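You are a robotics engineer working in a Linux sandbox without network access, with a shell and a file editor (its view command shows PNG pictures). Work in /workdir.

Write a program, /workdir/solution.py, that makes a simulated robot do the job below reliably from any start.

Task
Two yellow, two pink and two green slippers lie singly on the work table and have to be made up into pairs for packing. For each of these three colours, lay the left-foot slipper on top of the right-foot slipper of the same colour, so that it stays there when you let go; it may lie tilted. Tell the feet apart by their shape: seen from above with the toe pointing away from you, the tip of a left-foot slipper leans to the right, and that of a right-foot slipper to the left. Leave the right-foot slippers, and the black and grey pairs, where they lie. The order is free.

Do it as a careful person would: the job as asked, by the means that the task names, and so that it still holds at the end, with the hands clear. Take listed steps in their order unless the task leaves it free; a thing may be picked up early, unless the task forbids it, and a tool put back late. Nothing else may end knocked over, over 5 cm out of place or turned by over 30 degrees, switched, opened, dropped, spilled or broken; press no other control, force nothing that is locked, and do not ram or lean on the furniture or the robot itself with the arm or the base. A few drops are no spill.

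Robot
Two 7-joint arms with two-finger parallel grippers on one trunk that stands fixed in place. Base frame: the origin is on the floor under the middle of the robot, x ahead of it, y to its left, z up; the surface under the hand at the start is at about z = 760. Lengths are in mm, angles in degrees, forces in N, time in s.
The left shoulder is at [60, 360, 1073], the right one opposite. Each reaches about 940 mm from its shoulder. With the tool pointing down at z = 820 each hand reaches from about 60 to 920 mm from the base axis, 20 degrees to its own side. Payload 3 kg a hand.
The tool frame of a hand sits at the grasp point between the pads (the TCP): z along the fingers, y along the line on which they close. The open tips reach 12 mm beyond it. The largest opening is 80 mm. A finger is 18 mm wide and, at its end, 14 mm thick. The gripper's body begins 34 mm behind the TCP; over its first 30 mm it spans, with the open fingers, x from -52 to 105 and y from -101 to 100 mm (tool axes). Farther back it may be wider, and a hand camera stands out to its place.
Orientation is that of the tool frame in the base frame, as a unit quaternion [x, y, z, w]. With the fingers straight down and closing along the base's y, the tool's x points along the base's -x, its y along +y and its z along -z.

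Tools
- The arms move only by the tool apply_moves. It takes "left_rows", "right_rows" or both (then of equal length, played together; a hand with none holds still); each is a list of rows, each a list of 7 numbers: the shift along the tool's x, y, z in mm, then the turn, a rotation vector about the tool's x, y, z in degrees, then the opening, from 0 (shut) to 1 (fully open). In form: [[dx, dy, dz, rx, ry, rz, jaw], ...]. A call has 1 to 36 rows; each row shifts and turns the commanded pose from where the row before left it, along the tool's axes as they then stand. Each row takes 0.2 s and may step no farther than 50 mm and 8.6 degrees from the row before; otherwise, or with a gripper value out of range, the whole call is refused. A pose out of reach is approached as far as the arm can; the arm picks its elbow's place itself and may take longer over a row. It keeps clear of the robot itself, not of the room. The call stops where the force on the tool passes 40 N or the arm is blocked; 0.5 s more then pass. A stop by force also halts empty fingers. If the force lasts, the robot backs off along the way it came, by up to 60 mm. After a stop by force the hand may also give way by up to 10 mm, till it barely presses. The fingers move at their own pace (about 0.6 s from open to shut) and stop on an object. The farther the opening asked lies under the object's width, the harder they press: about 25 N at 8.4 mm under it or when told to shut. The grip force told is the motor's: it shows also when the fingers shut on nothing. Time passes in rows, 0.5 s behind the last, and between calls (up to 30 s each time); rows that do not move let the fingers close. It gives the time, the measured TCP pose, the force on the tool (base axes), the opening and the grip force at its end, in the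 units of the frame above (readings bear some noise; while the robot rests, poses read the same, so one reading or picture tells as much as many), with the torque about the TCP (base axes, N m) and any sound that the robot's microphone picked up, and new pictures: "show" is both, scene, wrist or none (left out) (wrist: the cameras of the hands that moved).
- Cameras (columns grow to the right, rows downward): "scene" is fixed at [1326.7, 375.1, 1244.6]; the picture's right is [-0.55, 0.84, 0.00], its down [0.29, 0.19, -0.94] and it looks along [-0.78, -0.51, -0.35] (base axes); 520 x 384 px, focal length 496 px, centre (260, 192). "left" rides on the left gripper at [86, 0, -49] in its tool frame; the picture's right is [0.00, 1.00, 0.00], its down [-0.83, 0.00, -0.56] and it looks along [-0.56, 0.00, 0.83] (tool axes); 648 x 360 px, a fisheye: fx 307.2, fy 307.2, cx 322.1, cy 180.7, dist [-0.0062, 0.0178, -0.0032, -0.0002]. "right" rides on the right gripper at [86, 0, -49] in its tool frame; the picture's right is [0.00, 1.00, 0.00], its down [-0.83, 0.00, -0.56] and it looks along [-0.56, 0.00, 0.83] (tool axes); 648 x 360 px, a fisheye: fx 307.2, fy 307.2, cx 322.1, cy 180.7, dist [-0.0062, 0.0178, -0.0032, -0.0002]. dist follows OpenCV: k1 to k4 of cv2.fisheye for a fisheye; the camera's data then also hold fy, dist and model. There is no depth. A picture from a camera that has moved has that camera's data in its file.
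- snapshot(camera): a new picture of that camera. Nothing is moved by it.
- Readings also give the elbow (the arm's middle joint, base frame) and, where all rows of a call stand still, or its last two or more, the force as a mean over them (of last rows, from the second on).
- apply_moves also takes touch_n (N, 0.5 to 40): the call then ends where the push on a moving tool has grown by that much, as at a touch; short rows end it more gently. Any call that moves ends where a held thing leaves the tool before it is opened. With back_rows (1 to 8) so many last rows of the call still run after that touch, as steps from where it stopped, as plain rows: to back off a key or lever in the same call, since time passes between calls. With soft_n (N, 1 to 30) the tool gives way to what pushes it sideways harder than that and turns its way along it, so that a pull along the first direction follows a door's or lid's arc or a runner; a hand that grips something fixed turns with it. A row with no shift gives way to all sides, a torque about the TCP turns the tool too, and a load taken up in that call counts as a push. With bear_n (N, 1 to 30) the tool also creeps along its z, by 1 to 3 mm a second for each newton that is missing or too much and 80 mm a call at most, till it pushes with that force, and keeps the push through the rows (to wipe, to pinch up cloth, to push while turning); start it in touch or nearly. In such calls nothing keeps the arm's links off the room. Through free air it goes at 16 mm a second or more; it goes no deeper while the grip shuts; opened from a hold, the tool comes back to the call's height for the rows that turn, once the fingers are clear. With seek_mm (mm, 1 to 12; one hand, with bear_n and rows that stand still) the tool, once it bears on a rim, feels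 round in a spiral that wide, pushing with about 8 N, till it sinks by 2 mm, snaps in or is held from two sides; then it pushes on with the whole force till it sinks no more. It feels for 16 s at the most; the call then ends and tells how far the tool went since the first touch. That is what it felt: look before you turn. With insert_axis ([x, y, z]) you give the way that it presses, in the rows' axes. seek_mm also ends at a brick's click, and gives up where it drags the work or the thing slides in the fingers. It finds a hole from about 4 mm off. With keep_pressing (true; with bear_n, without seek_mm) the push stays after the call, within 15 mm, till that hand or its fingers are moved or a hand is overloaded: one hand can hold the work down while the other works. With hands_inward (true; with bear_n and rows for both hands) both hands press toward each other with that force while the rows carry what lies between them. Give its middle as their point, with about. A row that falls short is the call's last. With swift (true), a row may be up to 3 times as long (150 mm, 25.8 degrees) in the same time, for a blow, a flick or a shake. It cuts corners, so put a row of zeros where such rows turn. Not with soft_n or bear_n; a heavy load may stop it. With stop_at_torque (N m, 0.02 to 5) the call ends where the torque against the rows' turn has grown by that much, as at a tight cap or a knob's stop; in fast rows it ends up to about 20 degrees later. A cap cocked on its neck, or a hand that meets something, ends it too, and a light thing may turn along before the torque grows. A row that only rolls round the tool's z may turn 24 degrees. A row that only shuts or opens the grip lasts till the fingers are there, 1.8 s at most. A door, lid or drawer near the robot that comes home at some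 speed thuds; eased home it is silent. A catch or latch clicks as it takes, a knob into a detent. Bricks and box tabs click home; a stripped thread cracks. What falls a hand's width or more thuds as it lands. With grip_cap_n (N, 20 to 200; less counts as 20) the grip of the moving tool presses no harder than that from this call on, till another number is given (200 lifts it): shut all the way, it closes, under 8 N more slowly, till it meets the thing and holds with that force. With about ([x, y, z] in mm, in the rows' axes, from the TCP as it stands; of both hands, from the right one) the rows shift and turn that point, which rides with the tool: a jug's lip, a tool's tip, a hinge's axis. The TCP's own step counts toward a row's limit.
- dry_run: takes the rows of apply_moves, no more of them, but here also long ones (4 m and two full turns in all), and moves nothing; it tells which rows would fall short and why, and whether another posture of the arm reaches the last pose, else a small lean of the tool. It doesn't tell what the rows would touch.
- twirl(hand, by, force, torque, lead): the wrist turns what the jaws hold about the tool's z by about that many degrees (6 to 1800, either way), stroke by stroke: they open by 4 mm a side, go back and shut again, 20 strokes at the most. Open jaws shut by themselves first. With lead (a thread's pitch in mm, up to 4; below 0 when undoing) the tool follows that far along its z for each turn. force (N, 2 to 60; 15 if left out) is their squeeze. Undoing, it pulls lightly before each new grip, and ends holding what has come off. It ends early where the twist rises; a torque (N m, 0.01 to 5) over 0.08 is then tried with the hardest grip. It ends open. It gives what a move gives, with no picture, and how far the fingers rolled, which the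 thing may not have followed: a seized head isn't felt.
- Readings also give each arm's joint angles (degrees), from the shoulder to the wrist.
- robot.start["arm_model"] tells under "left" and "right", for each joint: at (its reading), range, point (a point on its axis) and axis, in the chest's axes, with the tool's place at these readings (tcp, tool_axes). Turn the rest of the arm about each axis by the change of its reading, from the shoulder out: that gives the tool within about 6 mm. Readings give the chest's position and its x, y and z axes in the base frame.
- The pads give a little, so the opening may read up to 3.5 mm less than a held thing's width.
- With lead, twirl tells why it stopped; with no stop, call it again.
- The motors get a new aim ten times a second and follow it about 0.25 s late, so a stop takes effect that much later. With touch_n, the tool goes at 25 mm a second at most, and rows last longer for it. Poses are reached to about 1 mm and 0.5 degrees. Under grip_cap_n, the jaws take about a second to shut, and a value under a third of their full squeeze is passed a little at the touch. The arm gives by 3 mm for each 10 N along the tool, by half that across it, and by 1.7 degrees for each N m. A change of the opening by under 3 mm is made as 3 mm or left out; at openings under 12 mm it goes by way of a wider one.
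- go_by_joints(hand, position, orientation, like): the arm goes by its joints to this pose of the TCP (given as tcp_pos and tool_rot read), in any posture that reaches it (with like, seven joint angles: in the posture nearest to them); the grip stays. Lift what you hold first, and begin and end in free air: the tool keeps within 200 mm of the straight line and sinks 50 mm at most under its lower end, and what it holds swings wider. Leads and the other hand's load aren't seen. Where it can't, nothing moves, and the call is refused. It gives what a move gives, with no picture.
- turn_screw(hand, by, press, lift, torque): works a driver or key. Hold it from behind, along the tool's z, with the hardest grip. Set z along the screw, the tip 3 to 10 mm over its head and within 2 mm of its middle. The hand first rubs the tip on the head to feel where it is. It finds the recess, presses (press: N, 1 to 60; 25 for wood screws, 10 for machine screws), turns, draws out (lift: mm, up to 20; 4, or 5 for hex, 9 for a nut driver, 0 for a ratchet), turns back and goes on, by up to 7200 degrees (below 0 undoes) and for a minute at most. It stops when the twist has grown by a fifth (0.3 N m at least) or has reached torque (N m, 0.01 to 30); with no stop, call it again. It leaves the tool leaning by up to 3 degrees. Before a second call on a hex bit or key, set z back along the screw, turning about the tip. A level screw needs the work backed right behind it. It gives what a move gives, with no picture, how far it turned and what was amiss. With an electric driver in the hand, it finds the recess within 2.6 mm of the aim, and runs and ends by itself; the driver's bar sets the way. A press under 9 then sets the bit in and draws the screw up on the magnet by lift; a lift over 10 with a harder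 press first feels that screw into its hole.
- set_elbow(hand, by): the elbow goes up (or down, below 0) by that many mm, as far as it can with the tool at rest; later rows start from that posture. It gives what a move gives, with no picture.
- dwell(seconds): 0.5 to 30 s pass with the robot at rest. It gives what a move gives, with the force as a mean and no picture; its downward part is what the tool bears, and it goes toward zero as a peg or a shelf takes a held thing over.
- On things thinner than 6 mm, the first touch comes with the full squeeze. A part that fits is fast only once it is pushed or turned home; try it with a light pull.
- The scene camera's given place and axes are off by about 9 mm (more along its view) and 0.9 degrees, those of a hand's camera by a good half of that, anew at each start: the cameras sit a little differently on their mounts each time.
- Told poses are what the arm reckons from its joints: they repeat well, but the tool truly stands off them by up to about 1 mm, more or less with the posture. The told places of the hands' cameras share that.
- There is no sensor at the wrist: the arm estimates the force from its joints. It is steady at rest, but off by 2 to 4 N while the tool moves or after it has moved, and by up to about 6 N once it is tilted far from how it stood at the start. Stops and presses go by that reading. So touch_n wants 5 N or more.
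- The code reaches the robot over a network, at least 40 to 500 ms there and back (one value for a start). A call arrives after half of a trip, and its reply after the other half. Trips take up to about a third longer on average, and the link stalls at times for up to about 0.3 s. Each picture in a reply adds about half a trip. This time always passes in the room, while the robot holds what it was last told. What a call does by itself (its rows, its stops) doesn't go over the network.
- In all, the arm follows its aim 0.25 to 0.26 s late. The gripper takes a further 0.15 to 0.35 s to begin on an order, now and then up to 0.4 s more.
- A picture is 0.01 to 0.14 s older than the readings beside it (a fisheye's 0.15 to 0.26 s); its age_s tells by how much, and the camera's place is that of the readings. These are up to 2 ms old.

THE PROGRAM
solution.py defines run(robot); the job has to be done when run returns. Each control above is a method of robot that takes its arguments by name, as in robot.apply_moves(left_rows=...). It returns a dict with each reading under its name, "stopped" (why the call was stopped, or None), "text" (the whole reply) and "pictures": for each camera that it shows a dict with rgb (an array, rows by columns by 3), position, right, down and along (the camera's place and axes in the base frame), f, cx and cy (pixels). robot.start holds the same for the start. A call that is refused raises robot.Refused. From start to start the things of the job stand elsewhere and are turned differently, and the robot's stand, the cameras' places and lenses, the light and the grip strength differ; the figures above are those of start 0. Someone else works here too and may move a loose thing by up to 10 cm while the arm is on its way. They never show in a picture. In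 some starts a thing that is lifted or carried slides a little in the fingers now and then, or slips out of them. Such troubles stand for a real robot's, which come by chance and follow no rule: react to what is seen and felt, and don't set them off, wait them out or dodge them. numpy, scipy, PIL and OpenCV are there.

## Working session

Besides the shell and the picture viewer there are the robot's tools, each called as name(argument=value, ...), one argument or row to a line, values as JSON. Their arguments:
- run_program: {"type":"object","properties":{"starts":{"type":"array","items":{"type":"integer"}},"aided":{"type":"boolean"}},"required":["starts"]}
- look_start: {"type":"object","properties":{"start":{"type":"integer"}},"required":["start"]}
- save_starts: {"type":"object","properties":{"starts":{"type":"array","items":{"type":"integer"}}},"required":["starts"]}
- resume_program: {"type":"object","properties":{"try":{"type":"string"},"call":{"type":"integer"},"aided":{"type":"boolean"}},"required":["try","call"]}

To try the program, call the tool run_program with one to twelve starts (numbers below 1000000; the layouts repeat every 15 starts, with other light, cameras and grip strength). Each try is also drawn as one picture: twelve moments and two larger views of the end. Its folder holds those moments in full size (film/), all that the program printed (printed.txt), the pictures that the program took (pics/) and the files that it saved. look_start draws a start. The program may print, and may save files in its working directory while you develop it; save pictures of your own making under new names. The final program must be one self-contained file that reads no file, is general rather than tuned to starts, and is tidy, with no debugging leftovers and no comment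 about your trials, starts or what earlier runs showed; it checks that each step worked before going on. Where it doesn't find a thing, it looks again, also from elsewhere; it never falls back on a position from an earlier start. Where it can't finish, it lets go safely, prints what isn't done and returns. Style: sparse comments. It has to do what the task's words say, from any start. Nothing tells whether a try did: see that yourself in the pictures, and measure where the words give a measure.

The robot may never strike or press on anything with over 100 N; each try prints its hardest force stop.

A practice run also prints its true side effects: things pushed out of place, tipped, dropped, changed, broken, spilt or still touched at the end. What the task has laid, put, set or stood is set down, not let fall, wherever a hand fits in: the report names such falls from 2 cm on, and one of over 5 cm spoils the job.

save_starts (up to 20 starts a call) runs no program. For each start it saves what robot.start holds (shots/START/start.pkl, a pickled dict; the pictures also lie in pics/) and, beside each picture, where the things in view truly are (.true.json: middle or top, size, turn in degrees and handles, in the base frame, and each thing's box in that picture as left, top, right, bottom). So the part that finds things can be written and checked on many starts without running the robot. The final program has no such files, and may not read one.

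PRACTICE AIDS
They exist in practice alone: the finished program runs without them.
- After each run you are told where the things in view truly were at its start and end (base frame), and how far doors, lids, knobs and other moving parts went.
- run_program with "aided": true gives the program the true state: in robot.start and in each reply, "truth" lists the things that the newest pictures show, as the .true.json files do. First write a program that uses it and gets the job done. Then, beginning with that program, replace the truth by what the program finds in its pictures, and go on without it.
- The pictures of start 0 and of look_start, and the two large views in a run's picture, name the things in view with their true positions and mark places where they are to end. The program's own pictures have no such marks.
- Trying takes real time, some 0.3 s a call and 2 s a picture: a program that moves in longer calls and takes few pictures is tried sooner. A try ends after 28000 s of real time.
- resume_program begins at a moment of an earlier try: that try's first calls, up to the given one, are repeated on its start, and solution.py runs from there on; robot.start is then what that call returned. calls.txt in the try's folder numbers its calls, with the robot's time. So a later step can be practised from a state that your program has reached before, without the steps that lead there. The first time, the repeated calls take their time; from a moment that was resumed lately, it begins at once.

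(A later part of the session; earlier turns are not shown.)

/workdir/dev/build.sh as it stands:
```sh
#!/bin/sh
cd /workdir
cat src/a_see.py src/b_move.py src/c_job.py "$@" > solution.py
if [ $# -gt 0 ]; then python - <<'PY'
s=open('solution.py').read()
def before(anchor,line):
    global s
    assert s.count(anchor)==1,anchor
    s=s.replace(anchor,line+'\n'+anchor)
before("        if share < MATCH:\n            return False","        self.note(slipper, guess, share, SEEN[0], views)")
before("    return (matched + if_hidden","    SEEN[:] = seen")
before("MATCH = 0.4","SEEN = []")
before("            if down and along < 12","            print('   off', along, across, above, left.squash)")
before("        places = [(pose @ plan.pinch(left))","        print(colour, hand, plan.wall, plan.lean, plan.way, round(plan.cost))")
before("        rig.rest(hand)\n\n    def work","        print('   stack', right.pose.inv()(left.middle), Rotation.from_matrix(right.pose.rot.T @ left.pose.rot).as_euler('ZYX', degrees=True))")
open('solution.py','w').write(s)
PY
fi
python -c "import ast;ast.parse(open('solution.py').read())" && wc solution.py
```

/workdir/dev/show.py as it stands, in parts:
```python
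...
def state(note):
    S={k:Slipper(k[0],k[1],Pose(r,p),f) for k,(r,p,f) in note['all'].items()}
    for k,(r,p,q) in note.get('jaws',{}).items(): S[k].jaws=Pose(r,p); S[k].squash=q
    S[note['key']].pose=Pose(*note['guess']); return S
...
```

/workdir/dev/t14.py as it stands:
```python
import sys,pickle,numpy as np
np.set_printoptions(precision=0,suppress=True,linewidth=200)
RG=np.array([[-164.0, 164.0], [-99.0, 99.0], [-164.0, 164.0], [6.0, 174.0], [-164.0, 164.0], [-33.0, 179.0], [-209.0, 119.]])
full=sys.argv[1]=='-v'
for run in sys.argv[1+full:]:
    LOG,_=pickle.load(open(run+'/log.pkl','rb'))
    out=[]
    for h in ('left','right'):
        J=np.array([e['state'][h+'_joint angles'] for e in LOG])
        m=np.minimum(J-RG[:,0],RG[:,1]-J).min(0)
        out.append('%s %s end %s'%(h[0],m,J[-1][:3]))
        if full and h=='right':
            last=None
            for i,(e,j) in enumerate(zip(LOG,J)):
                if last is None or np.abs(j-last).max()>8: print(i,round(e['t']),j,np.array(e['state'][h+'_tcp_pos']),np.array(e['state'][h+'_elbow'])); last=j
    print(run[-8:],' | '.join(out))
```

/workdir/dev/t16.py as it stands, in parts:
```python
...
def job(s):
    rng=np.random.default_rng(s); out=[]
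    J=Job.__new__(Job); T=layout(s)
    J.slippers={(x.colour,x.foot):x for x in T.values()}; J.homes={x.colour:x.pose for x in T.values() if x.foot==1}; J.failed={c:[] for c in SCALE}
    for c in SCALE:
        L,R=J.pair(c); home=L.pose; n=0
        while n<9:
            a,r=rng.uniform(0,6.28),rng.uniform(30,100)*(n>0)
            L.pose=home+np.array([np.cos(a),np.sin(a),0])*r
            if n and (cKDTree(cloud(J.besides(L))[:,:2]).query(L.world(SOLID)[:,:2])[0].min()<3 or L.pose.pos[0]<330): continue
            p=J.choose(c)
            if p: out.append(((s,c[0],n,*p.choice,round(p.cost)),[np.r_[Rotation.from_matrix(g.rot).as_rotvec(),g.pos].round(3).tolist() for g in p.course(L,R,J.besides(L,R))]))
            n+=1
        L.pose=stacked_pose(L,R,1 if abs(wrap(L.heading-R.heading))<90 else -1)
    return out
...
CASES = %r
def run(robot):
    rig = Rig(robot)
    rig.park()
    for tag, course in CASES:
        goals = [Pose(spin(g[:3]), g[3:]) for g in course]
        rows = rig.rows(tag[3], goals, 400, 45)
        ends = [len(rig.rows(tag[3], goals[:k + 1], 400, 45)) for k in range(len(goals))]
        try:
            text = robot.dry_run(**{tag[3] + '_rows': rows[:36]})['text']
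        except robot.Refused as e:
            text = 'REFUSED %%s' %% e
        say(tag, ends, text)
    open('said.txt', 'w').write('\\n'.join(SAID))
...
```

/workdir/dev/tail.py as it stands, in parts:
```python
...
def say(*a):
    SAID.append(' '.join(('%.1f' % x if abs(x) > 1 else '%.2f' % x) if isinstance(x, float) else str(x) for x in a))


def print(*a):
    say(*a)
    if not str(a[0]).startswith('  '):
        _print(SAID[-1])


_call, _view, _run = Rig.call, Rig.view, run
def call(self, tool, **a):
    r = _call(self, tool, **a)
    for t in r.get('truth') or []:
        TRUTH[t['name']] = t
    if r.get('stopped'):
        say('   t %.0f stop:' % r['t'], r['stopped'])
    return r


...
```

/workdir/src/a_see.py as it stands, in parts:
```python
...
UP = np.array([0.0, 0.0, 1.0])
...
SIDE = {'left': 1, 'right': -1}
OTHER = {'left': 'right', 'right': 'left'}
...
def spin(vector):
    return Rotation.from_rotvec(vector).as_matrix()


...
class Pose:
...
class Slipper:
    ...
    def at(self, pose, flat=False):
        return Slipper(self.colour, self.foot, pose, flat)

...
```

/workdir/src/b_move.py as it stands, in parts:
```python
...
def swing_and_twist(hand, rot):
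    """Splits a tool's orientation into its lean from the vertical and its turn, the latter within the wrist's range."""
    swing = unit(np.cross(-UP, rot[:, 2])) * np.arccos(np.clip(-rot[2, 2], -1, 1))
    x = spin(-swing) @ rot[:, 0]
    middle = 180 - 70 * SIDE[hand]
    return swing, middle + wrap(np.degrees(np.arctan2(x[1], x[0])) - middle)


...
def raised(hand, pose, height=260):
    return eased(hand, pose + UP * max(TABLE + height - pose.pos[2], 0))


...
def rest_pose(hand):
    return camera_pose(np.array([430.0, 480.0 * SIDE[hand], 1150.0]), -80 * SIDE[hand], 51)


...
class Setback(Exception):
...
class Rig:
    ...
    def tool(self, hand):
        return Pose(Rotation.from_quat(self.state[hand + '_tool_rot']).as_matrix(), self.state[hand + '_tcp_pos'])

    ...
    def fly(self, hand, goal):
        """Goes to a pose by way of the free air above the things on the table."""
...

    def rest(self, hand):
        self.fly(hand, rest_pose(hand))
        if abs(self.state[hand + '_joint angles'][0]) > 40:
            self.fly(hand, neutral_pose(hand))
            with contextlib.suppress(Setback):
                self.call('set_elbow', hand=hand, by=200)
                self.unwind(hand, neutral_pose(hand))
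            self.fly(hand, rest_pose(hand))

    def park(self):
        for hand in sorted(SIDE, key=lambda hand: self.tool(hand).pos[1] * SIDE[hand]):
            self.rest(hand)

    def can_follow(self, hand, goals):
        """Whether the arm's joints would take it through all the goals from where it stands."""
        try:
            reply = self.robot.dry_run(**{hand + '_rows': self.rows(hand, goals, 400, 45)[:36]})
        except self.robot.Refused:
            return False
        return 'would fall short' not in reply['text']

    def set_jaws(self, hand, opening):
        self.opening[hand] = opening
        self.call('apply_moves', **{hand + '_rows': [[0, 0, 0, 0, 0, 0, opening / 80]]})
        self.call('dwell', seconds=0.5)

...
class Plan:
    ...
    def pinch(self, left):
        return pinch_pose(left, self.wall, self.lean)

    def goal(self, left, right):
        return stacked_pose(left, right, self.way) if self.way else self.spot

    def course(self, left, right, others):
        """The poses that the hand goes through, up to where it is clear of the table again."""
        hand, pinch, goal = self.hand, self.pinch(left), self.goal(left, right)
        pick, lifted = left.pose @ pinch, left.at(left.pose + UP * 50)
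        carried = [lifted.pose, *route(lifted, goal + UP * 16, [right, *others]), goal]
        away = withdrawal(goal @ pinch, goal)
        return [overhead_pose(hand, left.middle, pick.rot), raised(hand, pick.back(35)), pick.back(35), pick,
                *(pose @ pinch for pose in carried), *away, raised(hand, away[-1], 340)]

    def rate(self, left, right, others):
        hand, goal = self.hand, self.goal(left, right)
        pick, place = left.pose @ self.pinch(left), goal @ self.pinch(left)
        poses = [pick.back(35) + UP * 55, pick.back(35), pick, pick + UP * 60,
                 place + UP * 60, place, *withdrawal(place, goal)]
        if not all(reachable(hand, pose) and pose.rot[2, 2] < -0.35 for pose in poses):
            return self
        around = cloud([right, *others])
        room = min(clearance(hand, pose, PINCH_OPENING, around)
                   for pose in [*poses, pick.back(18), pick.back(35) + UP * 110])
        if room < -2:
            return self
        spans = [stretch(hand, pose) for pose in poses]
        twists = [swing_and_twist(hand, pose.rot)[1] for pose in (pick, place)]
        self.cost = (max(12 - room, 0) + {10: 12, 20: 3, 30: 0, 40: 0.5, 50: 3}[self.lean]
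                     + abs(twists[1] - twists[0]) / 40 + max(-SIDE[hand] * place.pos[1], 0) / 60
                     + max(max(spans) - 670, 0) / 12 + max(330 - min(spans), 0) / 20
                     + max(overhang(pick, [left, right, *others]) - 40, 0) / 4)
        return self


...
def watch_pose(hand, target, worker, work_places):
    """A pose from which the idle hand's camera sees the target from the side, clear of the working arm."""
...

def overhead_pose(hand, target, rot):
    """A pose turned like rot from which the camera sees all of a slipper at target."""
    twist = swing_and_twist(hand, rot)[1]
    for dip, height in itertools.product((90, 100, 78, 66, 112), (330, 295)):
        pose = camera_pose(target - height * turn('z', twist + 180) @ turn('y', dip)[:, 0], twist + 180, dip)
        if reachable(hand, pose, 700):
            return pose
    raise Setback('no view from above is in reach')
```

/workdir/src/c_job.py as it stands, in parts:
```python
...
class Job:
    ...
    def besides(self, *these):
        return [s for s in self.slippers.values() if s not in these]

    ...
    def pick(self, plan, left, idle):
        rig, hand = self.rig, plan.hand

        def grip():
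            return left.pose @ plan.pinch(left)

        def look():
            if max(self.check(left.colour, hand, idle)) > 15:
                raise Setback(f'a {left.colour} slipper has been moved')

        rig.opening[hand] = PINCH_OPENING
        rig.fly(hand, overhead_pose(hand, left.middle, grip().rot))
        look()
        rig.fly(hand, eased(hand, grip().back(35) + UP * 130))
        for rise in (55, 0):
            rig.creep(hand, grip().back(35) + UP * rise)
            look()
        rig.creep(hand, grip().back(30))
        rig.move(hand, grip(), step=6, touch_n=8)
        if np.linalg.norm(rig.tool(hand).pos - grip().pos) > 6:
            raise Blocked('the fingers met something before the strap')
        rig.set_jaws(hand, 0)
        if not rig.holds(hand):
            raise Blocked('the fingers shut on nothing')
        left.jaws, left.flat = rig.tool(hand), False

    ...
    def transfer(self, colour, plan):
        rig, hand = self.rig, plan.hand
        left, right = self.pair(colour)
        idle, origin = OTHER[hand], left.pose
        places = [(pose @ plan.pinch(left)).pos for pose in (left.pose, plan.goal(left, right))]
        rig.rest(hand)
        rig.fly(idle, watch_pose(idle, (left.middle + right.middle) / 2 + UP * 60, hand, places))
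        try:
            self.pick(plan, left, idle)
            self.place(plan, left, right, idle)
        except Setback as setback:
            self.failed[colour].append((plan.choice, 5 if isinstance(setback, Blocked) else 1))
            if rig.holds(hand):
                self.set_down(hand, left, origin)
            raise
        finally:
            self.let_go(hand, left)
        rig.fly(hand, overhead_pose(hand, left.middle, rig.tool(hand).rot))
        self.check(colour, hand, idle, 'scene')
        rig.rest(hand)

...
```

run_program(
  starts=[0],
  aided=true,
)

```text
start 0: the program ran to its end; ended at 152 s after 403 calls; force stops 0; side effects: none; picture: runs/028_start0/film.png
truly, at the start (base frame, mm): yellow left-foot slipper middle [512.0, -94.0, 798.0], turned -86.0 degrees; yellow right-foot slipper middle [475.0, -198.0, 798.0], turned -90.0 degrees; pink left-foot slipper middle [440.0, 158.0, 796.0], turned -89.0 degrees; pink right-foot slipper middle [410.0, 42.0, 796.0], turned -86.0 degrees; green left-foot slipper middle [783.0, 4.0, 800.0], turned -89.0 degrees; green right-foot slipper middle [832.0, -167.0, 800.0], turned -94.0 degrees; loop tie middle [505.0, -398.0, 782.0]; loop tie middle [505.0, -399.0, 783.0]; loop tie middle [501.0, -404.0, 783.0]; loop tie middle [507.0, -391.0, 778.0]; loop tie middle [503.0, -386.0, 776.0]; loop tie middle [499.0, -408.0, 783.0]; loop tie middle [500.0, -410.0, 783.0]; loop tie middle [499.0, -414.0, 782.0]; loop tie middle [496.0, -418.0, 782.0]; clear plastic bag middle [513.0, -421.0, 777.0]
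truly, at the end (base frame, mm): yellow left-foot slipper middle [512.0, -94.0, 798.0], turned -86.0 degrees; yellow right-foot slipper middle [475.0, -198.0, 798.0], turned -90.0 degrees; pink left-foot slipper middle [440.0, 158.0, 796.0], turned -89.0 degrees; pink right-foot slipper middle [410.0, 42.0, 796.0], turned -86.0 degrees; green left-foot slipper middle [783.0, 4.0, 800.0], turned -89.0 degrees; green right-foot slipper middle [832.0, -167.0, 800.0], turned -94.0 degrees; loop tie middle [499.0, -408.0, 783.0]; loop tie middle [501.0, -404.0, 783.0]; loop tie middle [500.0, -410.0, 783.0]; loop tie middle [499.0, -414.0, 782.0]; loop tie middle [496.0, -418.0, 782.0]; loop tie middle [505.0, -399.0, 783.0]; loop tie middle [505.0, -398.0, 782.0]; loop tie middle [507.0, -391.0, 778.0]; loop tie middle [503.0, -386.0, 776.0]; clear plastic bag middle [513.0, -421.0, 777.0]
```

```bash
cd /workdir && d=$(ls -d runs/* | tail -1); echo $d; wc -l $d/said.txt; head -2 $d/said.txt; grep -c "short\|REFUSED" $d/said.txt; grep "would fall short\|REFUSED" $d/said.txt | sed 's/hand would fall short//; s/(1 is at the shoulder)//; s/another posture.*//' | cut -c1-230 | head -60
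```

```text
runs/028_start0
400 runs/028_start0/said.txt
(0, 'g', 0, 'right', -1, 30, 1, 0) [3, 4, 5, 6, 7, 8, 9, 10, 11, 12, 13, 14] every row is in reach
(0, 'g', 1, 'right', -1, 30, 1, 1) [3, 4, 5, 6, 7, 8, 9, 10, 11, 12, 13, 14] every row is in reach
20
(1, 'p', 7, 'right', -1, 30, 1, 1) [3, 4, 5, 6, 7, 8, 9, 10, 11, 12, 13, 14] right : row 3 (row 3: the arm would meet the other arm; short by 21.0 mm and 3.0 degrees; 
(2, 'y', 0, 'left', 1, 30, -1, 4) [3, 4, 5, 6, 7, 8, 9, 10, 11, 12, 13, 14] left : row 14 (row 14: the arm would meet the other arm; short by 95.0 mm and 0.0 degrees; no clear posture reaches the last pose from here; it does with 
(2, 'y', 1, 'left', -1, 30, -1, 6) [3, 4, 5, 6, 7, 8, 9, 10, 11, 12, 13, 14] left : row 14 (row 14: the arm would meet the other arm; short by 110.0 mm and 0.0 degrees; no clear posture reaches the last pose from here; it does wit
(2, 'y', 2, 'left', 1, 30, -1, 4) [3, 4, 5, 6, 7, 8, 9, 10, 11, 12, 13, 14] left : row 14 (row 14: the arm would meet the other arm; short by 95.0 mm and 0.0 degrees; no clear posture reaches the last pose from here; it does with 
(2, 'y', 3, 'left', 1, 30, -1, 4) [3, 4, 5, 6, 7, 8, 9, 10, 11, 12, 13, 14] left : row 14 (row 14: the arm would meet the other arm; short by 95.0 mm and 0.0 degrees; no clear posture reaches the last pose from here; it does with 
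(2, 'y', 4, 'left', -1, 30, -1, 12) [3, 4, 5, 6, 7, 8, 9, 10, 11, 12, 13, 14] left : row 14 (row 14: the arm would meet the other arm; short by 110.0 mm and 0.0 degrees; no clear posture reaches the last pose from here; it does wi
(2, 'y', 6, 'left', -1, 30, -1, 6) [3, 4, 5, 6, 7, 8, 9, 10, 11, 12, 13, 14] left : row 14 (row 14: the arm would meet the other arm; short by 110.0 mm and 0.0 degrees; no clear posture reaches the last pose from here; it does wit
(2, 'y', 7, 'left', 1, 30, -1, 4) [3, 4, 5, 6, 7, 8, 9, 10, 11, 12, 13, 14] left : row 14 (row 14: the arm would meet the other arm; short by 95.0 mm and 0.0 degrees; no clear posture reaches the last pose from here; it does with 
(2, 'y', 8, 'left', 1, 30, -1, 10) [3, 4, 5, 6, 7, 8, 9, 10, 11, 12, 13, 14] left : row 14 (row 14: the arm would meet the other arm; short by 95.0 mm and 0.0 degrees; no clear posture reaches the last pose from here; it does with
(3, 'y', 1, 'left', -1, 40, -1, 11) [3, 4, 5, 6, 7, 8, 9, 10, 11, 12, 13, 14] left : row 9, 10, 11, 12, 13, 14 (row 9: the arm would meet the other arm; short by 36.0 mm and 4.0 degrees; no clear posture reaches the last pose from
(4, 'p', 5, 'right', -1, 30, 1, 3) [3, 4, 5, 6, 7, 8, 9, 10, 11, 12, 13, 14] right : row 3, 4 (row 3: the arm would meet the other arm; short by 53.0 mm and 8.0 degrees; 
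(4, 'p', 6, 'right', -1, 30, 1, 1) [3, 4, 5, 6, 7, 8, 9, 10, 11, 12, 13, 14] right : row 3 (row 3: the arm would meet the other arm; short by 19.0 mm and 3.0 degrees; 
(4, 'p', 8, 'right', -1, 10, 1, 13) [3, 4, 5, 6, 7, 8, 9, 10, 11, 12, 13, 14] right : row 3 (row 3: the arm would meet the other arm; short by 16.0 mm and 2.0 degrees; 
(6, 'y', 1, 'left', -1, 30, -1, 16) [3, 4, 5, 6, 7, 8, 13, 14, 15, 16, 17, 18] left : row 18 (row 18: the arm would meet the other arm; short by 93.0 mm and 0.0 degrees; no clear posture reaches the last pose from here; it does wi
(6, 'y', 6, 'left', 1, 30, -1, 14) [3, 4, 5, 6, 7, 8, 13, 14, 15, 16, 17, 18] left : row 13, 14, 15, 16, 17, 18 (row 13: the arm would meet the other arm; short by 9.0 mm and 9.0 degrees; no clear posture reaches the last pose fro
(7, 'p', 7, 'right', -1, 30, 1, 1) [3, 4, 5, 6, 7, 8, 9, 10, 11, 12, 13, 14] right : row 3, 4, 5 (row 3: the arm would meet the other arm; short by 73.0 mm and 11.0 degrees; 
(8, 'y', 6, 'left', 1, 30, -1, 12) [3, 4, 5, 6, 7, 8, 13, 14, 15, 16, 17, 18] left : row 18 (row 18: the arm would meet the other arm; short by 60.0 mm and 0.0 degrees; no clear posture reaches the last pose from here; it does wit
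(11, 'y', 5, 'left', -1, 30, -1, 17) [3, 4, 5, 6, 7, 8, 13, 14, 15, 16, 17, 18] left : row 14, 15, 16, 17, 18 (row 14: the arm would meet the other arm; short by 84.0 mm and 0.0 degrees; no clear posture reaches the last pose from
(13, 'p', 2, 'right', -1, 30, 1, 1) [3, 4, 5, 6, 7, 8, 9, 10, 11, 12, 13, 14] right : row 3 (row 3: the arm would meet the other arm; short by 12.0 mm and 2.0 degrees; 
(13, 'p', 5, 'right', -1, 30, 1, 1) [3, 4, 5, 6, 7, 8, 9, 10, 11, 12, 13, 14] right : row 3, 4 (row 3: the arm would meet the other arm; short by 9.0 mm and 1.0 degrees; 
```

```bash
cd /workdir && python - <<'EOF'
b=open('src/b_move.py').read()
b=b.replace("""                *(pose @ pinch for pose in carried), *away, raised(hand, away[-1], 340)]""",
"""                *(pose @ pinch for pose in carried), *away, raised(hand, away[-1]),
                overhead_pose(hand, left.at(goal).middle, away[-1].rot), rest_pose(hand)]""")
open('src/b_move.py','w').write(b)
s=open('dev/t16.py').read()
s=s.replace("for g in p.course(L,R,J.besides(L,R))]))","for g in [watch_pose(OTHER[p.hand],(L.middle+R.middle)/2+UP*60,p.hand,[(x@p.pinch(L)).pos for x in (L.pose,p.goal(L,R))])]+p.course(L,R,J.besides(L,R))]))")
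s=s.replace("""        goals = [Pose(spin(g[:3]), g[3:]) for g in course]
""","""        watch, *goals = [Pose(spin(g[:3]), g[3:]) for g in course]
        try:
            rig.rest(tag[3])
            rig.fly(OTHER[tag[3]], watch)
        except Setback as e:
            say(tag, 'SETBACK', e)
""").replace("for tag, course in CASES:","for tag, course in sorted(CASES, key=lambda c: (c[0][3], c[0][1])):").replace("say(tag, ends, text)","say(tag, watch.pos, ends, text)")
open('dev/t16.py','w').write(s)
EOF
python dev/t16.py && dev/build.sh dev/tail.py dev/exp_dry.py
```

```text
multiprocessing.pool.RemoteTraceback: 
"""
Traceback (most recent call last):
  File "/workdir/dev/t16.py", line 17, in job
    if p: out.append(((s,c[0],n,*p.choice,round(p.cost)),[np.r_[Rotation.from_matrix(g.rot).as_rotvec(),g.pos].round(3).tolist() for g in [watch_pose(OTHER[p.hand],(L.middle+R.middle)/2+UP*60,p.hand,[(x@p.pinch(L)).pos for x in (L.pose,p.goal(L,R))])]+p.course(L,R,J.besides(L,R))]))
                                                                                                                                                                                                                                                            ~~~~~~~~^^^^^^^^^^^^^^^^^^^^
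  File "<string>", line 292, in course
  File "<string>", line 394, in overhead_pose
t6.Setback: no view from above is in reach
"""

The above exception was the direct cause of the following exception:

Traceback (most recent call last):
  File "/workdir/dev/t16.py", line 22, in <module>
    C=sum(mp.Pool(2).map(job,range(15)),[])
          ~~~~~~~~~~~~~~^^^^^^^^^^^^^^^
t6.Setback: no view from above is in reach
```

run_program(
  starts=[0],
  aided=true,
)

```text
start 0: the program ran to its end; ended at 152 s after 403 calls; force stops 0; side effects: none; picture: runs/029_start0/film.png
truly, at the start (base frame, mm): yellow left-foot slipper middle [512.0, -94.0, 798.0], turned -86.0 degrees; yellow right-foot slipper middle [475.0, -198.0, 798.0], turned -90.0 degrees; pink left-foot slipper middle [440.0, 158.0, 796.0], turned -89.0 degrees; pink right-foot slipper middle [410.0, 42.0, 796.0], turned -86.0 degrees; green left-foot slipper middle [783.0, 4.0, 800.0], turned -89.0 degrees; green right-foot slipper middle [832.0, -167.0, 800.0], turned -94.0 degrees; loop tie middle [505.0, -398.0, 782.0]; loop tie middle [505.0, -399.0, 783.0]; loop tie middle [501.0, -404.0, 783.0]; loop tie middle [507.0, -391.0, 778.0]; loop tie middle [503.0, -386.0, 776.0]; loop tie middle [499.0, -408.0, 783.0]; loop tie middle [500.0, -410.0, 783.0]; loop tie middle [499.0, -414.0, 782.0]; loop tie middle [496.0, -418.0, 782.0]; clear plastic bag middle [513.0, -421.0, 777.0]
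truly, at the end (base frame, mm): yellow left-foot slipper middle [512.0, -94.0, 798.0], turned -86.0 degrees; yellow right-foot slipper middle [475.0, -198.0, 798.0], turned -90.0 degrees; pink left-foot slipper middle [440.0, 158.0, 796.0], turned -89.0 degrees; pink right-foot slipper middle [410.0, 42.0, 796.0], turned -86.0 degrees; green left-foot slipper middle [783.0, 4.0, 800.0], turned -89.0 degrees; green right-foot slipper middle [832.0, -167.0, 800.0], turned -94.0 degrees; loop tie middle [499.0, -408.0, 783.0]; loop tie middle [501.0, -404.0, 783.0]; loop tie middle [500.0, -410.0, 783.0]; loop tie middle [499.0, -414.0, 782.0]; loop tie middle [496.0, -418.0, 782.0]; loop tie middle [505.0, -399.0, 783.0]; loop tie middle [505.0, -398.0, 782.0]; loop tie middle [507.0, -391.0, 778.0]; loop tie middle [503.0, -386.0, 776.0]; clear plastic bag middle [513.0, -421.0, 777.0]
```

```bash
cd /workdir && d=$(ls -d runs/* | tail -1); echo $d; wc -l $d/said.txt; grep -v "every row is in reach" $d/said.txt | sed 's/hand would fall short//; s/(1 is at the shoulder)//; s/another posture.*//; s/no clear posture.*//; s/, /,/g' | cut -c1-230 | head -50
```

```text
runs/029_start0
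400 runs/029_start0/said.txt
(1,'p',7,'right',-1,30,1,1) [3,4,5,6,7,8,9,10,11,12,13,14] right : row 3 (row 3: the arm would meet the other arm; short by 20.0 mm and 3.0 degrees; 
(2,'y',0,'left',1,30,-1,4) [3,4,5,6,7,8,9,10,11,12,13,14] left : row 14 (row 14: the arm would meet the other arm; short by 95.0 mm and 0.0 degrees; 
(2,'y',1,'left',-1,30,-1,6) [3,4,5,6,7,8,9,10,11,12,13,14] left : row 14 (row 14: the arm would meet the other arm; short by 108.0 mm and 0.0 degrees; 
(2,'y',2,'left',1,30,-1,4) [3,4,5,6,7,8,9,10,11,12,13,14] left : row 14 (row 14: the arm would meet the other arm; short by 95.0 mm and 0.0 degrees; 
(2,'y',3,'left',1,30,-1,4) [3,4,5,6,7,8,9,10,11,12,13,14] left : row 14 (row 14: the arm would meet the other arm; short by 95.0 mm and 0.0 degrees; 
(2,'y',4,'left',-1,30,-1,12) [3,4,5,6,7,8,9,10,11,12,13,14] left : row 14 (row 14: the arm would meet the other arm; short by 108.0 mm and 0.0 degrees; 
(2,'y',6,'left',-1,30,-1,6) [3,4,5,6,7,8,9,10,11,12,13,14] left : row 14 (row 14: the arm would meet the other arm; short by 108.0 mm and 0.0 degrees; 
(2,'y',7,'left',1,30,-1,4) [3,4,5,6,7,8,9,10,11,12,13,14] left : row 14 (row 14: the arm would meet the other arm; short by 94.0 mm and 0.0 degrees; 
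(2,'y',8,'left',1,30,-1,10) [3,4,5,6,7,8,9,10,11,12,13,14] left : row 14 (row 14: the arm would meet the other arm; short by 95.0 mm and 0.0 degrees; 
(3,'y',1,'left',-1,40,-1,11) [3,4,5,6,7,8,9,10,11,12,13,14] left : row 9,10,11,12,13,14 (row 9: the arm would meet the other arm; short by 35.0 mm and 4.0 degrees; 
(4,'p',5,'right',-1,30,1,3) [3,4,5,6,7,8,9,10,11,12,13,14] right : row 3,4 (row 3: the arm would meet the other arm; short by 52.0 mm and 8.0 degrees; 
(4,'p',6,'right',-1,30,1,1) [3,4,5,6,7,8,9,10,11,12,13,14] right : row 3 (row 3: the arm would meet the other arm; short by 18.0 mm and 3.0 degrees; 
(4,'p',8,'right',-1,10,1,13) [3,4,5,6,7,8,9,10,11,12,13,14] right : row 3 (row 3: the arm would meet the other arm; short by 18.0 mm and 3.0 degrees; 
(6,'y',1,'left',-1,30,-1,16) [3,4,5,6,7,8,13,14,15,16,17,18] left : row 18 (row 18: the arm would meet the other arm; short by 93.0 mm and 0.0 degrees; 
(6,'y',6,'left',1,30,-1,14) [3,4,5,6,7,8,13,14,15,16,17,18] left : row 13,14,15,16,17,18 (row 13: the arm would meet the other arm; short by 8.0 mm and 7.0 degrees; 
(7,'p',7,'right',-1,30,1,1) [3,4,5,6,7,8,9,10,11,12,13,14] right : row 3,4,5 (row 3: the arm would meet the other arm; short by 73.0 mm and 11.0 degrees; 
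(8,'y',6,'left',1,30,-1,12) [3,4,5,6,7,8,13,14,15,16,17,18] left : row 18 (row 18: the arm would meet the other arm; short by 61.0 mm and 0.0 degrees; 
(11,'y',5,'left',-1,30,-1,17) [3,4,5,6,7,8,13,14,15,16,17,18] left : row 14,15,16,17,18 (row 14: the arm would meet the other arm; short by 84.0 mm and 0.0 degrees; 
(13,'p',2,'right',-1,30,1,1) [3,4,5,6,7,8,9,10,11,12,13,14] right : row 3 (row 3: the arm would meet the other arm; short by 14.0 mm and 2.0 degrees; 
(13,'p',5,'right',-1,30,1,1) [3,4,5,6,7,8,9,10,11,12,13,14] right : row 3 (row 3: the arm would meet the other arm; short by 11.0 mm and 2.0 degrees; 
```

```bash
cd /workdir && python - <<'EOF'
b=open('src/b_move.py').read()
b=b.replace('''def overhead_pose(hand, target, rot):
    """A pose turned like rot from which the camera sees all of a slipper at target."""
    twist = swing_and_twist(hand, rot)[1]''','''def overhead_pose(hand, target, tool):
    """A pose turned like tool from which the camera sees a slipper at target, all of it if possible."""
    twist = swing_and_twist(hand, tool.rot)[1]''')
b=b.replace("    raise Setback('no view from above is in reach')","    return raised(hand, tool)")
b=b.replace("overhead_pose(hand, left.middle, pick.rot)","overhead_pose(hand, left.middle, pick)").replace("left.at(goal).middle, away[-1].rot)","left.at(goal).middle, away[-1])")
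b=b.replace('''        for hand in sorted(SIDE, key=lambda hand: self.tool(hand).pos[1] * SIDE[hand]):
            self.rest(hand)
''','''        inner, outer = sorted(SIDE, key=lambda hand: self.tool(hand).pos[1] * SIDE[hand])
        with contextlib.suppress(Setback):
            self.rest(inner)
        self.rest(outer)
        self.rest(inner)
''')
open('src/b_move.py','w').write(b)
c=open('src/c_job.py').read()
c=c.replace("overhead_pose(hand, left.middle, grip().rot)","overhead_pose(hand, left.middle, grip())").replace("overhead_pose(hand, left.middle, rig.tool(hand).rot)","overhead_pose(hand, left.middle, rig.tool(hand))")
open('src/c_job.py','w').write(c)
EOF
python dev/t16.py && dev/build.sh dev/tail.py dev/exp_dry.py
```

```text
  1234  45908 376533 solution.py
```

run_program(
  starts=[0],
  aided=true,
)

```text
start 0: the program ran to its end; ended at 836 s after 784 calls; force stops 0; side effects: none; picture: runs/030_start0/film.png
truly, at the start (base frame, mm): yellow left-foot slipper middle [512.0, -94.0, 798.0], turned -86.0 degrees; yellow right-foot slipper middle [475.0, -198.0, 798.0], turned -90.0 degrees; pink left-foot slipper middle [440.0, 158.0, 796.0], turned -89.0 degrees; pink right-foot slipper middle [410.0, 42.0, 796.0], turned -86.0 degrees; green left-foot slipper middle [783.0, 4.0, 800.0], turned -89.0 degrees; green right-foot slipper middle [832.0, -167.0, 800.0], turned -94.0 degrees; loop tie middle [505.0, -398.0, 782.0]; loop tie middle [505.0, -399.0, 783.0]; loop tie middle [501.0, -404.0, 783.0]; loop tie middle [507.0, -391.0, 778.0]; loop tie middle [503.0, -386.0, 776.0]; loop tie middle [499.0, -408.0, 783.0]; loop tie middle [500.0, -410.0, 783.0]; loop tie middle [499.0, -414.0, 782.0]; loop tie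 middle [496.0, -418.0, 782.0]; clear plastic bag middle [513.0, -421.0, 777.0]
truly, at the end (base frame, mm): yellow left-foot slipper middle [512.0, -94.0, 798.0], turned -86.0 degrees; yellow right-foot slipper middle [475.0, -198.0, 798.0], turned -90.0 degrees; pink left-foot slipper middle [440.0, 158.0, 796.0], turned -89.0 degrees; pink right-foot slipper middle [410.0, 42.0, 796.0], turned -86.0 degrees; green left-foot slipper middle [783.0, 4.0, 800.0], turned -89.0 degrees; green right-foot slipper middle [832.0, -167.0, 800.0], turned -94.0 degrees; loop tie middle [499.0, -408.0, 783.0]; loop tie middle [501.0, -404.0, 783.0]; loop tie middle [500.0, -410.0, 783.0]; loop tie middle [499.0, -414.0, 782.0]; loop tie middle [496.0, -418.0, 782.0]; loop tie middle [505.0, -399.0, 783.0]; loop tie middle [505.0, -398.0, 782.0]; loop tie middle [507.0, -391.0, 778.0]; loop tie middle [503.0, -386.0, 776.0]; clear plastic bag middle [513.0, -421.0, 777.0]
truly, parts that move: spray bottle trigger turns from 0 (shut) to 20 (open) degrees: -0 at the start, -0 to -0 on the way, -0 at the end
```

```bash
cd /workdir && d=$(ls -d runs/* | tail -1); echo $d; wc -l $d/said.txt; grep -c go_by_joints $d/calls.txt; grep -v "every row is in reach" $d/said.txt | sed 's/hand would fall short//; s/(1 is at the shoulder)//; s/another posture.*//; s/no clear posture.*//; s/, /,/g' | cut -c1-230 | head -40
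```

```text
runs/030_start0
400 runs/030_start0/said.txt
0
(0,'y',2,'left',-1,30,1,4) [ 685.1 -389.6 1127.3] [3,4,5,6,7,8,9,10,11,12,13,14,15,18] left : row 15,16 (row 15: the arm would meet the other arm; short by 52.0 mm and 10.0 degrees; 
```

```bash
cd /workdir && cp src/b_move.py dev/old/b_move_course.py && python - <<'EOF'
b=open('src/b_move.py').read()
i=b.index('    def can_follow'); j=b.index('    def set_jaws'); b=b[:i]+b[j:]
i=b.index('    def course'); j=b.index('    def rate('); b=b[:i]+b[j:]
b=b.replace('''    def rest(self, hand):
''','''    def rest(self, hand):
        """Goes to the rest pose, and unwinds the shoulder if it has drifted toward its stop."""
''')
open('src/b_move.py','w').write(b)
t=open('dev/tail.py').read()
t=t.replace("""    r = _call(self, tool, **a)
""","""    before = self.state.get(a.get('hand', '') + '_joint angles')
    try:
        r = _call(self, tool, **a)
    except Setback as e:
        print('REFUSED', str(e)[:200])
        raise
    if tool == 'go_by_joints':
        print('unwind', a['hand'], np.round(before[:3]), np.round(r[a['hand'] + '_joint angles'][:3]))
""")
open('dev/tail.py','w').write(t)
EOF
dev/build.sh dev/tail.py
```

```text
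 1204  6453 53959 solution.py
```

run_program(
  starts=[113,123,115,126,114,121],
)

```text
start 113: the program ran to its end; ended at 484 s after 277 calls; force stops 0; side effects: none; picture: runs/031_start113/film.png
truly, at the start (base frame, mm): yellow left-foot slipper middle [427.0, -151.0, 798.0], turned -89.0 degrees; yellow right-foot slipper middle [384.0, -253.0, 798.0], turned -93.0 degrees; pink left-foot slipper middle [369.0, 104.0, 796.0], turned -92.0 degrees; pink right-foot slipper middle [364.0, -22.0, 796.0], turned -92.0 degrees; green left-foot slipper middle [754.0, -70.0, 800.0], turned -96.0 degrees; green right-foot slipper middle [698.0, -209.0, 800.0], turned -92.0 degrees; loop tie middle [403.0, -443.0, 776.0]; loop tie middle [404.0, -454.0, 782.0]; loop tie middle [406.0, -447.0, 778.0]; loop tie middle [404.0, -455.0, 783.0]; loop tie middle [399.0, -460.0, 783.0]; loop tie middle [398.0, -464.0, 783.0]; loop tie middle [398.0, -466.0, 783.0]; loop tie middle [397.0, -470.0, 782.0]; loop tie middle [394.0, -474.0, 782.0]; clear plastic bag middle [411.0, -478.0, 777.0]
truly, at the end (base frame, mm): yellow left-foot slipper middle [365.0, -247.0, 864.0], turned -90.0 degrees; yellow right-foot slipper middle [386.0, -255.0, 798.0], turned -93.0 degrees; pink left-foot slipper middle [345.0, -16.0, 858.0], turned -94.0 degrees; pink right-foot slipper middle [364.0, -22.0, 796.0], turned -92.0 degrees; green left-foot slipper middle [676.0, -209.0, 870.0], turned -93.0 degrees; green right-foot slipper middle [698.0, -209.0, 800.0], turned -92.0 degrees; loop tie middle [404.0, -455.0, 783.0]; loop tie middle [404.0, -454.0, 782.0]; loop tie middle [399.0, -460.0, 783.0]; loop tie middle [398.0, -464.0, 783.0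]; loop tie middle [398.0, -466.0, 783.0]; loop tie middle [406.0, -447.0, 778.0]; loop tie middle [397.0, -470.0, 782.0]; loop tie middle [403.0, -443.0, 776.0]; loop tie middle [394.0, -474.0, 782.0]; clear plastic bag middle [411.0, -478.0, 777.0]
unwind left [ 60.  -1. -56.] [111. -72. -70.]
unwind left [ 93. -15. -85.] [111. -72. -70.]
unwind left [ 86.  -4. -81.] [111. -72. -70.]
unwind left [ 93. -14. -85.] [111. -72. -70.]
unwind left [ 93. -14. -85.] [111. -72. -70.]
green right -1 30 1 10
a green slipper has been moved
unwind left [ 91. -11. -84.] [111. -72. -70.]
unwind left [ 85.  -5. -80.] [111. -72. -70.]
unwind left [ 93. -14. -85.] [111. -72. -70.]
unwind left [ 92. -15. -84.] [111. -72. -70.]
green right -1 40 1 2
unwind right [ 104.    3. -102.] [ 32.  -1. -29.]
yellow left 1 10 1 16
unwind left [ 92. -10. -85.] [111. -72. -70.]
unwind left [ 71.  -2. -68.] [111. -72. -70.]
pink right -1 30 1 3
unwind left [ 93. -13. -85.] [111. -72. -70.]
unwind left [ 94. -15. -85.] [111. -72. -70.]
unwind left [ 88.  -4. -84.] [111. -72. -70.]
unwind left [ 94. -14. -86.] [111. -72. -70.]
unwind left [ 93. -14. -84.] [111. -72. -70.]
unwind left [ 93. -14. -85.] [111. -72. -70.]
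unwind left [ 93. -15. -85.] [111. -72. -70.]
green pair: done
yellow pair: done
pink pair: done

start 123: the program ran to its end; ended at 316 s after 204 calls; force stops 0; side effects: none; picture: runs/031_start123/film.png
truly, at the start (base frame, mm): yellow left-foot slipper middle [472.0, -188.0, 798.0], turned -88.0 degrees; yellow right-foot slipper middle [445.0, -337.0, 798.0], turned 101.0 degrees; pink left-foot slipper middle [411.0, 66.0, 796.0], turned -91.0 degrees; pink right-foot slipper middle [368.0, -60.0, 796.0], turned -89.0 degrees; green left-foot slipper middle [747.0, -102.0, 800.0], turned -91.0 degrees; green right-foot slipper middle [783.0, -270.0, 800.0], turned 108.0 degrees; loop tie middle [452.0, -491.0, 782.0]; loop tie middle [453.0, -492.0, 783.0]; loop tie middle [454.0, -485.0, 778.0]; loop tie middle [451.0, -480.0, 776.0]; loop tie middle [448.0, -497.0, 783.0]; loop tie middle [446.0, -501.0, 783.0]; loop tie middle [447.0, -503.0, 783.0]; loop tie middle [446.0, -508.0, 782.0]; loop tie middle [443.0, -511.0, 782.0]; clear plastic bag middle [459.0, -515.0, 777.0]
truly, at the end (base frame, mm): yellow left-foot slipper middle [454.0, -329.0, 867.0], turned -79.0 degrees; yellow right-foot slipper middle [445.0, -337.0, 798.0], turned 101.0 degrees; pink left-foot slipper middle [347.0, -53.0, 858.0], turned -92.0 degrees; pink right-foot slipper middle [368.0, -60.0, 796.0], turned -89.0 degrees; green left-foot slipper middle [793.0, -264.0, 872.0], turned -72.0 degrees; green right-foot slipper middle [782.0, -270.0, 800.0], turned 108.0 degrees; loop tie middle [452.0, -491.0, 782.0]; loop tie middle [453.0, -492.0, 783.0]; loop tie middle [448.0, -497.0, 783.0]; loop tie middle [454.0, -485.0, 778.0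]; loop tie middle [446.0, -501.0, 783.0]; loop tie middle [451.0, -480.0, 776.0]; loop tie middle [447.0, -503.0, 783.0]; loop tie middle [446.0, -508.0, 782.0]; loop tie middle [443.0, -511.0, 782.0]; clear plastic bag middle [459.0, -515.0, 777.0]
green right -1 30 -1 0
yellow right 1 30 -1 3
a yellow slipper has been moved
yellow right -1 30 -1 3
pink left -1 30 1 11
unwind right [-56.  -1.  59.] [-23.  -1.  26.]
green pair: done
yellow pair: done
pink pair: done

start 115: the program ran to its end; ended at 303 s after 177 calls; force stops 0; side effects: none; picture: runs/031_start115/film.png
truly, at the start (base frame, mm): yellow left-foot slipper middle [490.0, -83.0, 798.0], turned -84.0 degrees; yellow right-foot slipper middle [488.0, -250.0, 798.0], turned 98.0 degrees; pink left-foot slipper middle [408.0, 165.0, 796.0], turned -87.0 degrees; pink right-foot slipper middle [415.0, 39.0, 796.0], turned -87.0 degrees; green left-foot slipper middle [757.0, 25.0, 800.0], turned -87.0 degrees; green right-foot slipper middle [801.0, -102.0, 800.0], turned -89.0 degrees; black left-foot slipper middle [615.0, 367.0, 832.0], turned 9.0 degrees; loop tie middle [496.0, -387.0, 782.0]; loop tie middle [496.0, -388.0, 783.0]; loop tie middle [494.0, -376.0, 776.0]; loop tie middle [497.0, -381.0, 778.0]; black right-foot slipper middle [633.0, 256.0, 801.0], turned -171.0 degrees; loop tie middle [492.0, -393.0, 783.0]; loop tie middle [491.0, -398.0, 783.0]; loop tie middle [491.0, -400.0, 783.0]; loop tie middle [491.0, -404.0, 782.0]
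truly, at the end (base frame, mm): yellow left-foot slipper middle [499.0, -251.0, 867.0], turned -81.0 degrees; yellow right-foot slipper middle [488.0, -250.0, 798.0], turned 98.0 degrees; pink left-foot slipper middle [396.0, 43.0, 858.0], turned -88.0 degrees; pink right-foot slipper middle [416.0, 39.0, 796.0], turned -87.0 degrees; green left-foot slipper middle [779.0, -96.0, 869.0], turned -91.0 degrees; green right-foot slipper middle [802.0, -102.0, 800.0], turned -89.0 degrees; loop tie middle [491.0, -398.0, 783.0]; loop tie middle [492.0, -393.0, 783.0]; loop tie middle [491.0, -400.0, 783.0]; loop tie middle [491.0, -404.0, 782.0]; loop tie middle [488.0, -408.0, 782.0]; loop tie middle [496.0, -388.0, 783.0]; loop tie middle [496.0, -387.0, 782.0]; loop tie middle [497.0, -381.0, 778.0]; loop tie middle [494.0, -376.0, 776.0]; clear plastic bag middle [505.0, -410.0, 776.0]
green right -1 30 1 0
yellow right 1 30 -1 0
unwind right [-73.  -2.  75.] [-24.  -1.  26.]
pink right -1 30 1 0
green pair: done
yellow pair: done
pink pair: done

start 126: the program ran to its end; ended at 359 s after 201 calls; force stops 0; side effects: none; picture: runs/031_start126/film.png
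truly, at the start (base frame, mm): yellow left-foot slipper middle [441.0, -198.0, 798.0], turned -93.0 degrees; yellow right-foot slipper middle [391.0, -297.0, 798.0], turned -97.0 degrees; pink left-foot slipper middle [401.0, 60.0, 796.0], turned -96.0 degrees; pink right-foot slipper middle [387.0, -65.0, 796.0], turned -96.0 degrees; green left-foot slipper middle [722.0, -136.0, 800.0], turned -96.0 degrees; green right-foot slipper middle [747.0, -300.0, 800.0], turned 91.0 degrees; black right-foot slipper middle [638.0, 112.0, 801.0], turned 180.0 degrees; black left-foot slipper middle [639.0, 225.0, 832.0], turned 0.0 degrees; loop tie middle [396.0, -499.0, 782.0]; loop tie middle [396.0, -500.0, 783.0]; loop tie middle [398.0, -493.0, 778.0]; loop tie middle [396.0, -488.0, 776.0]; loop tie middle [391.0, -504.0, 783.0]; loop tie middle [389.0, -509.0, 783.0]; loop tie middle [389.0, -510.0, 783.0]; loop tie middle [388.0, -515.0, 782.0]
truly, at the end (base frame, mm): yellow left-foot slipper middle [380.0, -294.0, 867.0], turned 84.0 degrees; yellow right-foot slipper middle [391.0, -297.0, 798.0], turned -97.0 degrees; pink left-foot slipper middle [368.0, -59.0, 858.0], turned -98.0 degrees; pink right-foot slipper middle [388.0, -65.0, 796.0], turned -96.0 degrees; green left-foot slipper middle [759.0, -302.0, 872.0], turned -90.0 degrees; green right-foot slipper middle [745.0, -299.0, 800.0], turned 90.0 degrees; loop tie middle [396.0, -499.0, 782.0]; loop tie middle [396.0, -500.0, 783.0]; loop tie middle [398.0, -493.0, 778.0]; loop tie middle [391.0, -504.0, 783.0]; loop tie middle [396.0, -488.0, 776.0]; loop tie middle [389.0, -509.0, 783.0]; loop tie middle [389.0, -510.0, 783.0]; loop tie middle [388.0, -515.0, 782.0]; loop tie middle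 [384.0, -518.0, 782.0]; clear plastic bag middle [401.0, -523.0, 777.0]
green right -1 30 -1 0
a green slipper has been moved
green right -1 40 -1 2
yellow right 1 30 -1 20
pink left -1 30 1 3
green pair: done
yellow pair: done
pink pair: done

start 114: the program ran to its end; ended at 263 s after 173 calls; force stops 0; side effects: none; picture: runs/031_start114/film.png
truly, at the start (base frame, mm): yellow left-foot slipper middle [502.0, -209.0, 798.0], turned -92.0 degrees; yellow right-foot slipper middle [455.0, -309.0, 798.0], turned -96.0 degrees; pink left-foot slipper middle [456.0, 48.0, 796.0], turned -95.0 degrees; pink right-foot slipper middle [445.0, -77.0, 796.0], turned -95.0 degrees; green left-foot slipper middle [781.0, -139.0, 800.0], turned -95.0 degrees; green right-foot slipper middle [884.0, -309.0, 800.0], turned -85.0 degrees; loop tie middle [465.0, -511.0, 782.0]; loop tie middle [466.0, -512.0, 783.0]; loop tie middle [460.0, -516.0, 783.0]; loop tie middle [459.0, -521.0, 783.0]; loop tie middle [468.0, -505.0, 778.0]; loop tie middle [459.0, -523.0, 783.0]; loop tie middle [465.0, -500.0, 776.0]; loop tie middle [458.0, -527.0, 782.0]; loop tie middle [455.0, -530.0, 782.0]; hang tag middle [377.0, 178.0, 774.0], turned -9.0 degrees
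truly, at the end (base frame, mm): yellow left-foot slipper middle [433.0, -301.0, 863.0], turned -93.0 degrees; yellow right-foot slipper middle [455.0, -310.0, 798.0], turned -96.0 degrees; pink left-foot slipper middle [426.0, -71.0, 858.0], turned -96.0 degrees; pink right-foot slipper middle [446.0, -77.0, 796.0], turned -95.0 degrees; green left-foot slipper middle [862.0, -306.0, 870.0], turned -85.0 degrees; green right-foot slipper middle [884.0, -309.0, 800.0], turned -85.0 degrees; loop tie middle [465.0, -511.0, 782.0]; loop tie middle [466.0, -512.0, 783.0]; loop tie middle [460.0, -516.0, 783.0]; loop tie middle [468.0, -505.0, 778.0]; loop tie middle [465.0, -500.0, 776.0]; loop tie middle [459.0, -521.0, 783.0]; loop tie middle [459.0, -523.0, 783.0]; loop tie middle [458.0, -527.0, 782.0]; loop tie middle [455.0, -530.0, 782.0]; clear plastic bag middle [471.0, -535.0, 777.0]
green right -1 30 1 0
yellow left 1 20 1 16
pink left -1 30 1 2
unwind right [-48.  -1.  51.] [-27.  -1.  30.]
green pair: done
yellow pair: done
pink pair: done

start 121: the program ran to its end; ended at 307 s after 173 calls; force stops 0; side effects: none; picture: runs/031_start121/film.png
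truly, at the start (base frame, mm): yellow left-foot slipper middle [506.0, -48.0, 798.0], turned -82.0 degrees; yellow right-foot slipper middle [415.0, -206.0, 798.0], turned 86.0 degrees; pink left-foot slipper middle [414.0, 198.0, 796.0], turned -85.0 degrees; pink right-foot slipper middle [426.0, 72.0, 796.0], turned -85.0 degrees; green left-foot slipper middle [768.0, 71.0, 800.0], turned -85.0 degrees; green right-foot slipper middle [781.0, -70.0, 800.0], turned -85.0 degrees; black right-foot slipper middle [636.0, 297.0, 801.0], turned -169.0 degrees; black left-foot slipper middle [614.0, 407.0, 832.0], turned 11.0 degrees; grey right-foot slipper middle [779.0, 293.0, 800.0], turned -178.0 degrees; loop tie middle [523.0, -351.0, 782.0]; loop tie middle [523.0, -352.0, 783.0]; loop tie middle [524.0, -344.0, 778.0]; loop tie middle [521.0, -340.0, 776.0]; loop tie middle [519.0, -357.0, 783.0]; loop tie middle [518.0, -362.0, 783.0]; loop tie middle [519.0, -364.0, 783.0]
truly, at the end (base frame, mm): yellow left-foot slipper middle [427.0, -204.0, 866.0], turned -94.0 degrees; yellow right-foot slipper middle [415.0, -206.0, 798.0], turned 86.0 degrees; pink left-foot slipper middle [408.0, 72.0, 859.0], turned -85.0 degrees; pink right-foot slipper middle [427.0, 73.0, 796.0], turned -84.0 degrees; green left-foot slipper middle [761.0, -66.0, 870.0], turned -86.0 degrees; green right-foot slipper middle [782.0, -69.0, 800.0], turned -85.0 degrees; loop tie middle [516.0, -372.0, 782.0]; loop tie middle [518.0, -362.0, 783.0]; loop tie middle [519.0, -364.0, 783.0]; loop tie middle [519.0, -368.0, 782.0]; loop tie middle [519.0, -357.0, 783.0]; loop tie middle [523.0, -352.0, 783.0]; loop tie middle [523.0, -351.0, 782.0]; clear plastic bag middle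 [533.0, -374.0, 777.0]; black left-foot slipper middle [614.0, 407.0, 832.0], turned 11.0 degrees; loop tie middle [524.0, -344.0, 778.0]
green right -1 30 1 0
yellow right 1 30 -1 3
pink right -1 30 1 1
green pair: done
yellow pair: done
pink pair: done
```

```bash
cd /workdir && python dev/t14.py runs/031*
```

```text
start113 l [24. 14. 83. 25. 57. 61. 89.] end [ 81. -82. -56.] | r [28. 38. 43. 21. 75.  0. 53.] end [ 33. -37. -34.]
start114 l [ 90.  55. 128.  23.  57.  39.  67.] end [ 31. -37. -32.] | r [127.  45. 117.  21. 107.  22.  39.] end [-27. -32.  18.]
start115 l [129.  63. 146.  21. 124.  49.  70.] end [ -0. -31.  -6.] | r [93. 45. 33. 10. 48. 24. 18.] end [-30. -32.  20.]
start121 l [125.  66. 141.  21. 127.  49.  72.] end [  4. -31.  -9.] | r [109.  44.  98.   7.  55.  24.  42.] end [ -4. -30.  -3.]
start123 l [104.  62. 127.  16.  55.  45.  67.] end [ 30. -36. -32.] | r [80. 41. 50.  1. 57. 16.  8.] end [-23. -32.  15.]
start126 l [120.  65. 139.  14.  50.  45.  75.] end [ 15. -32. -20.] | r [ 74.  47.  42.   2. 112.   5.  31.] end [-34. -33.  23.]
```

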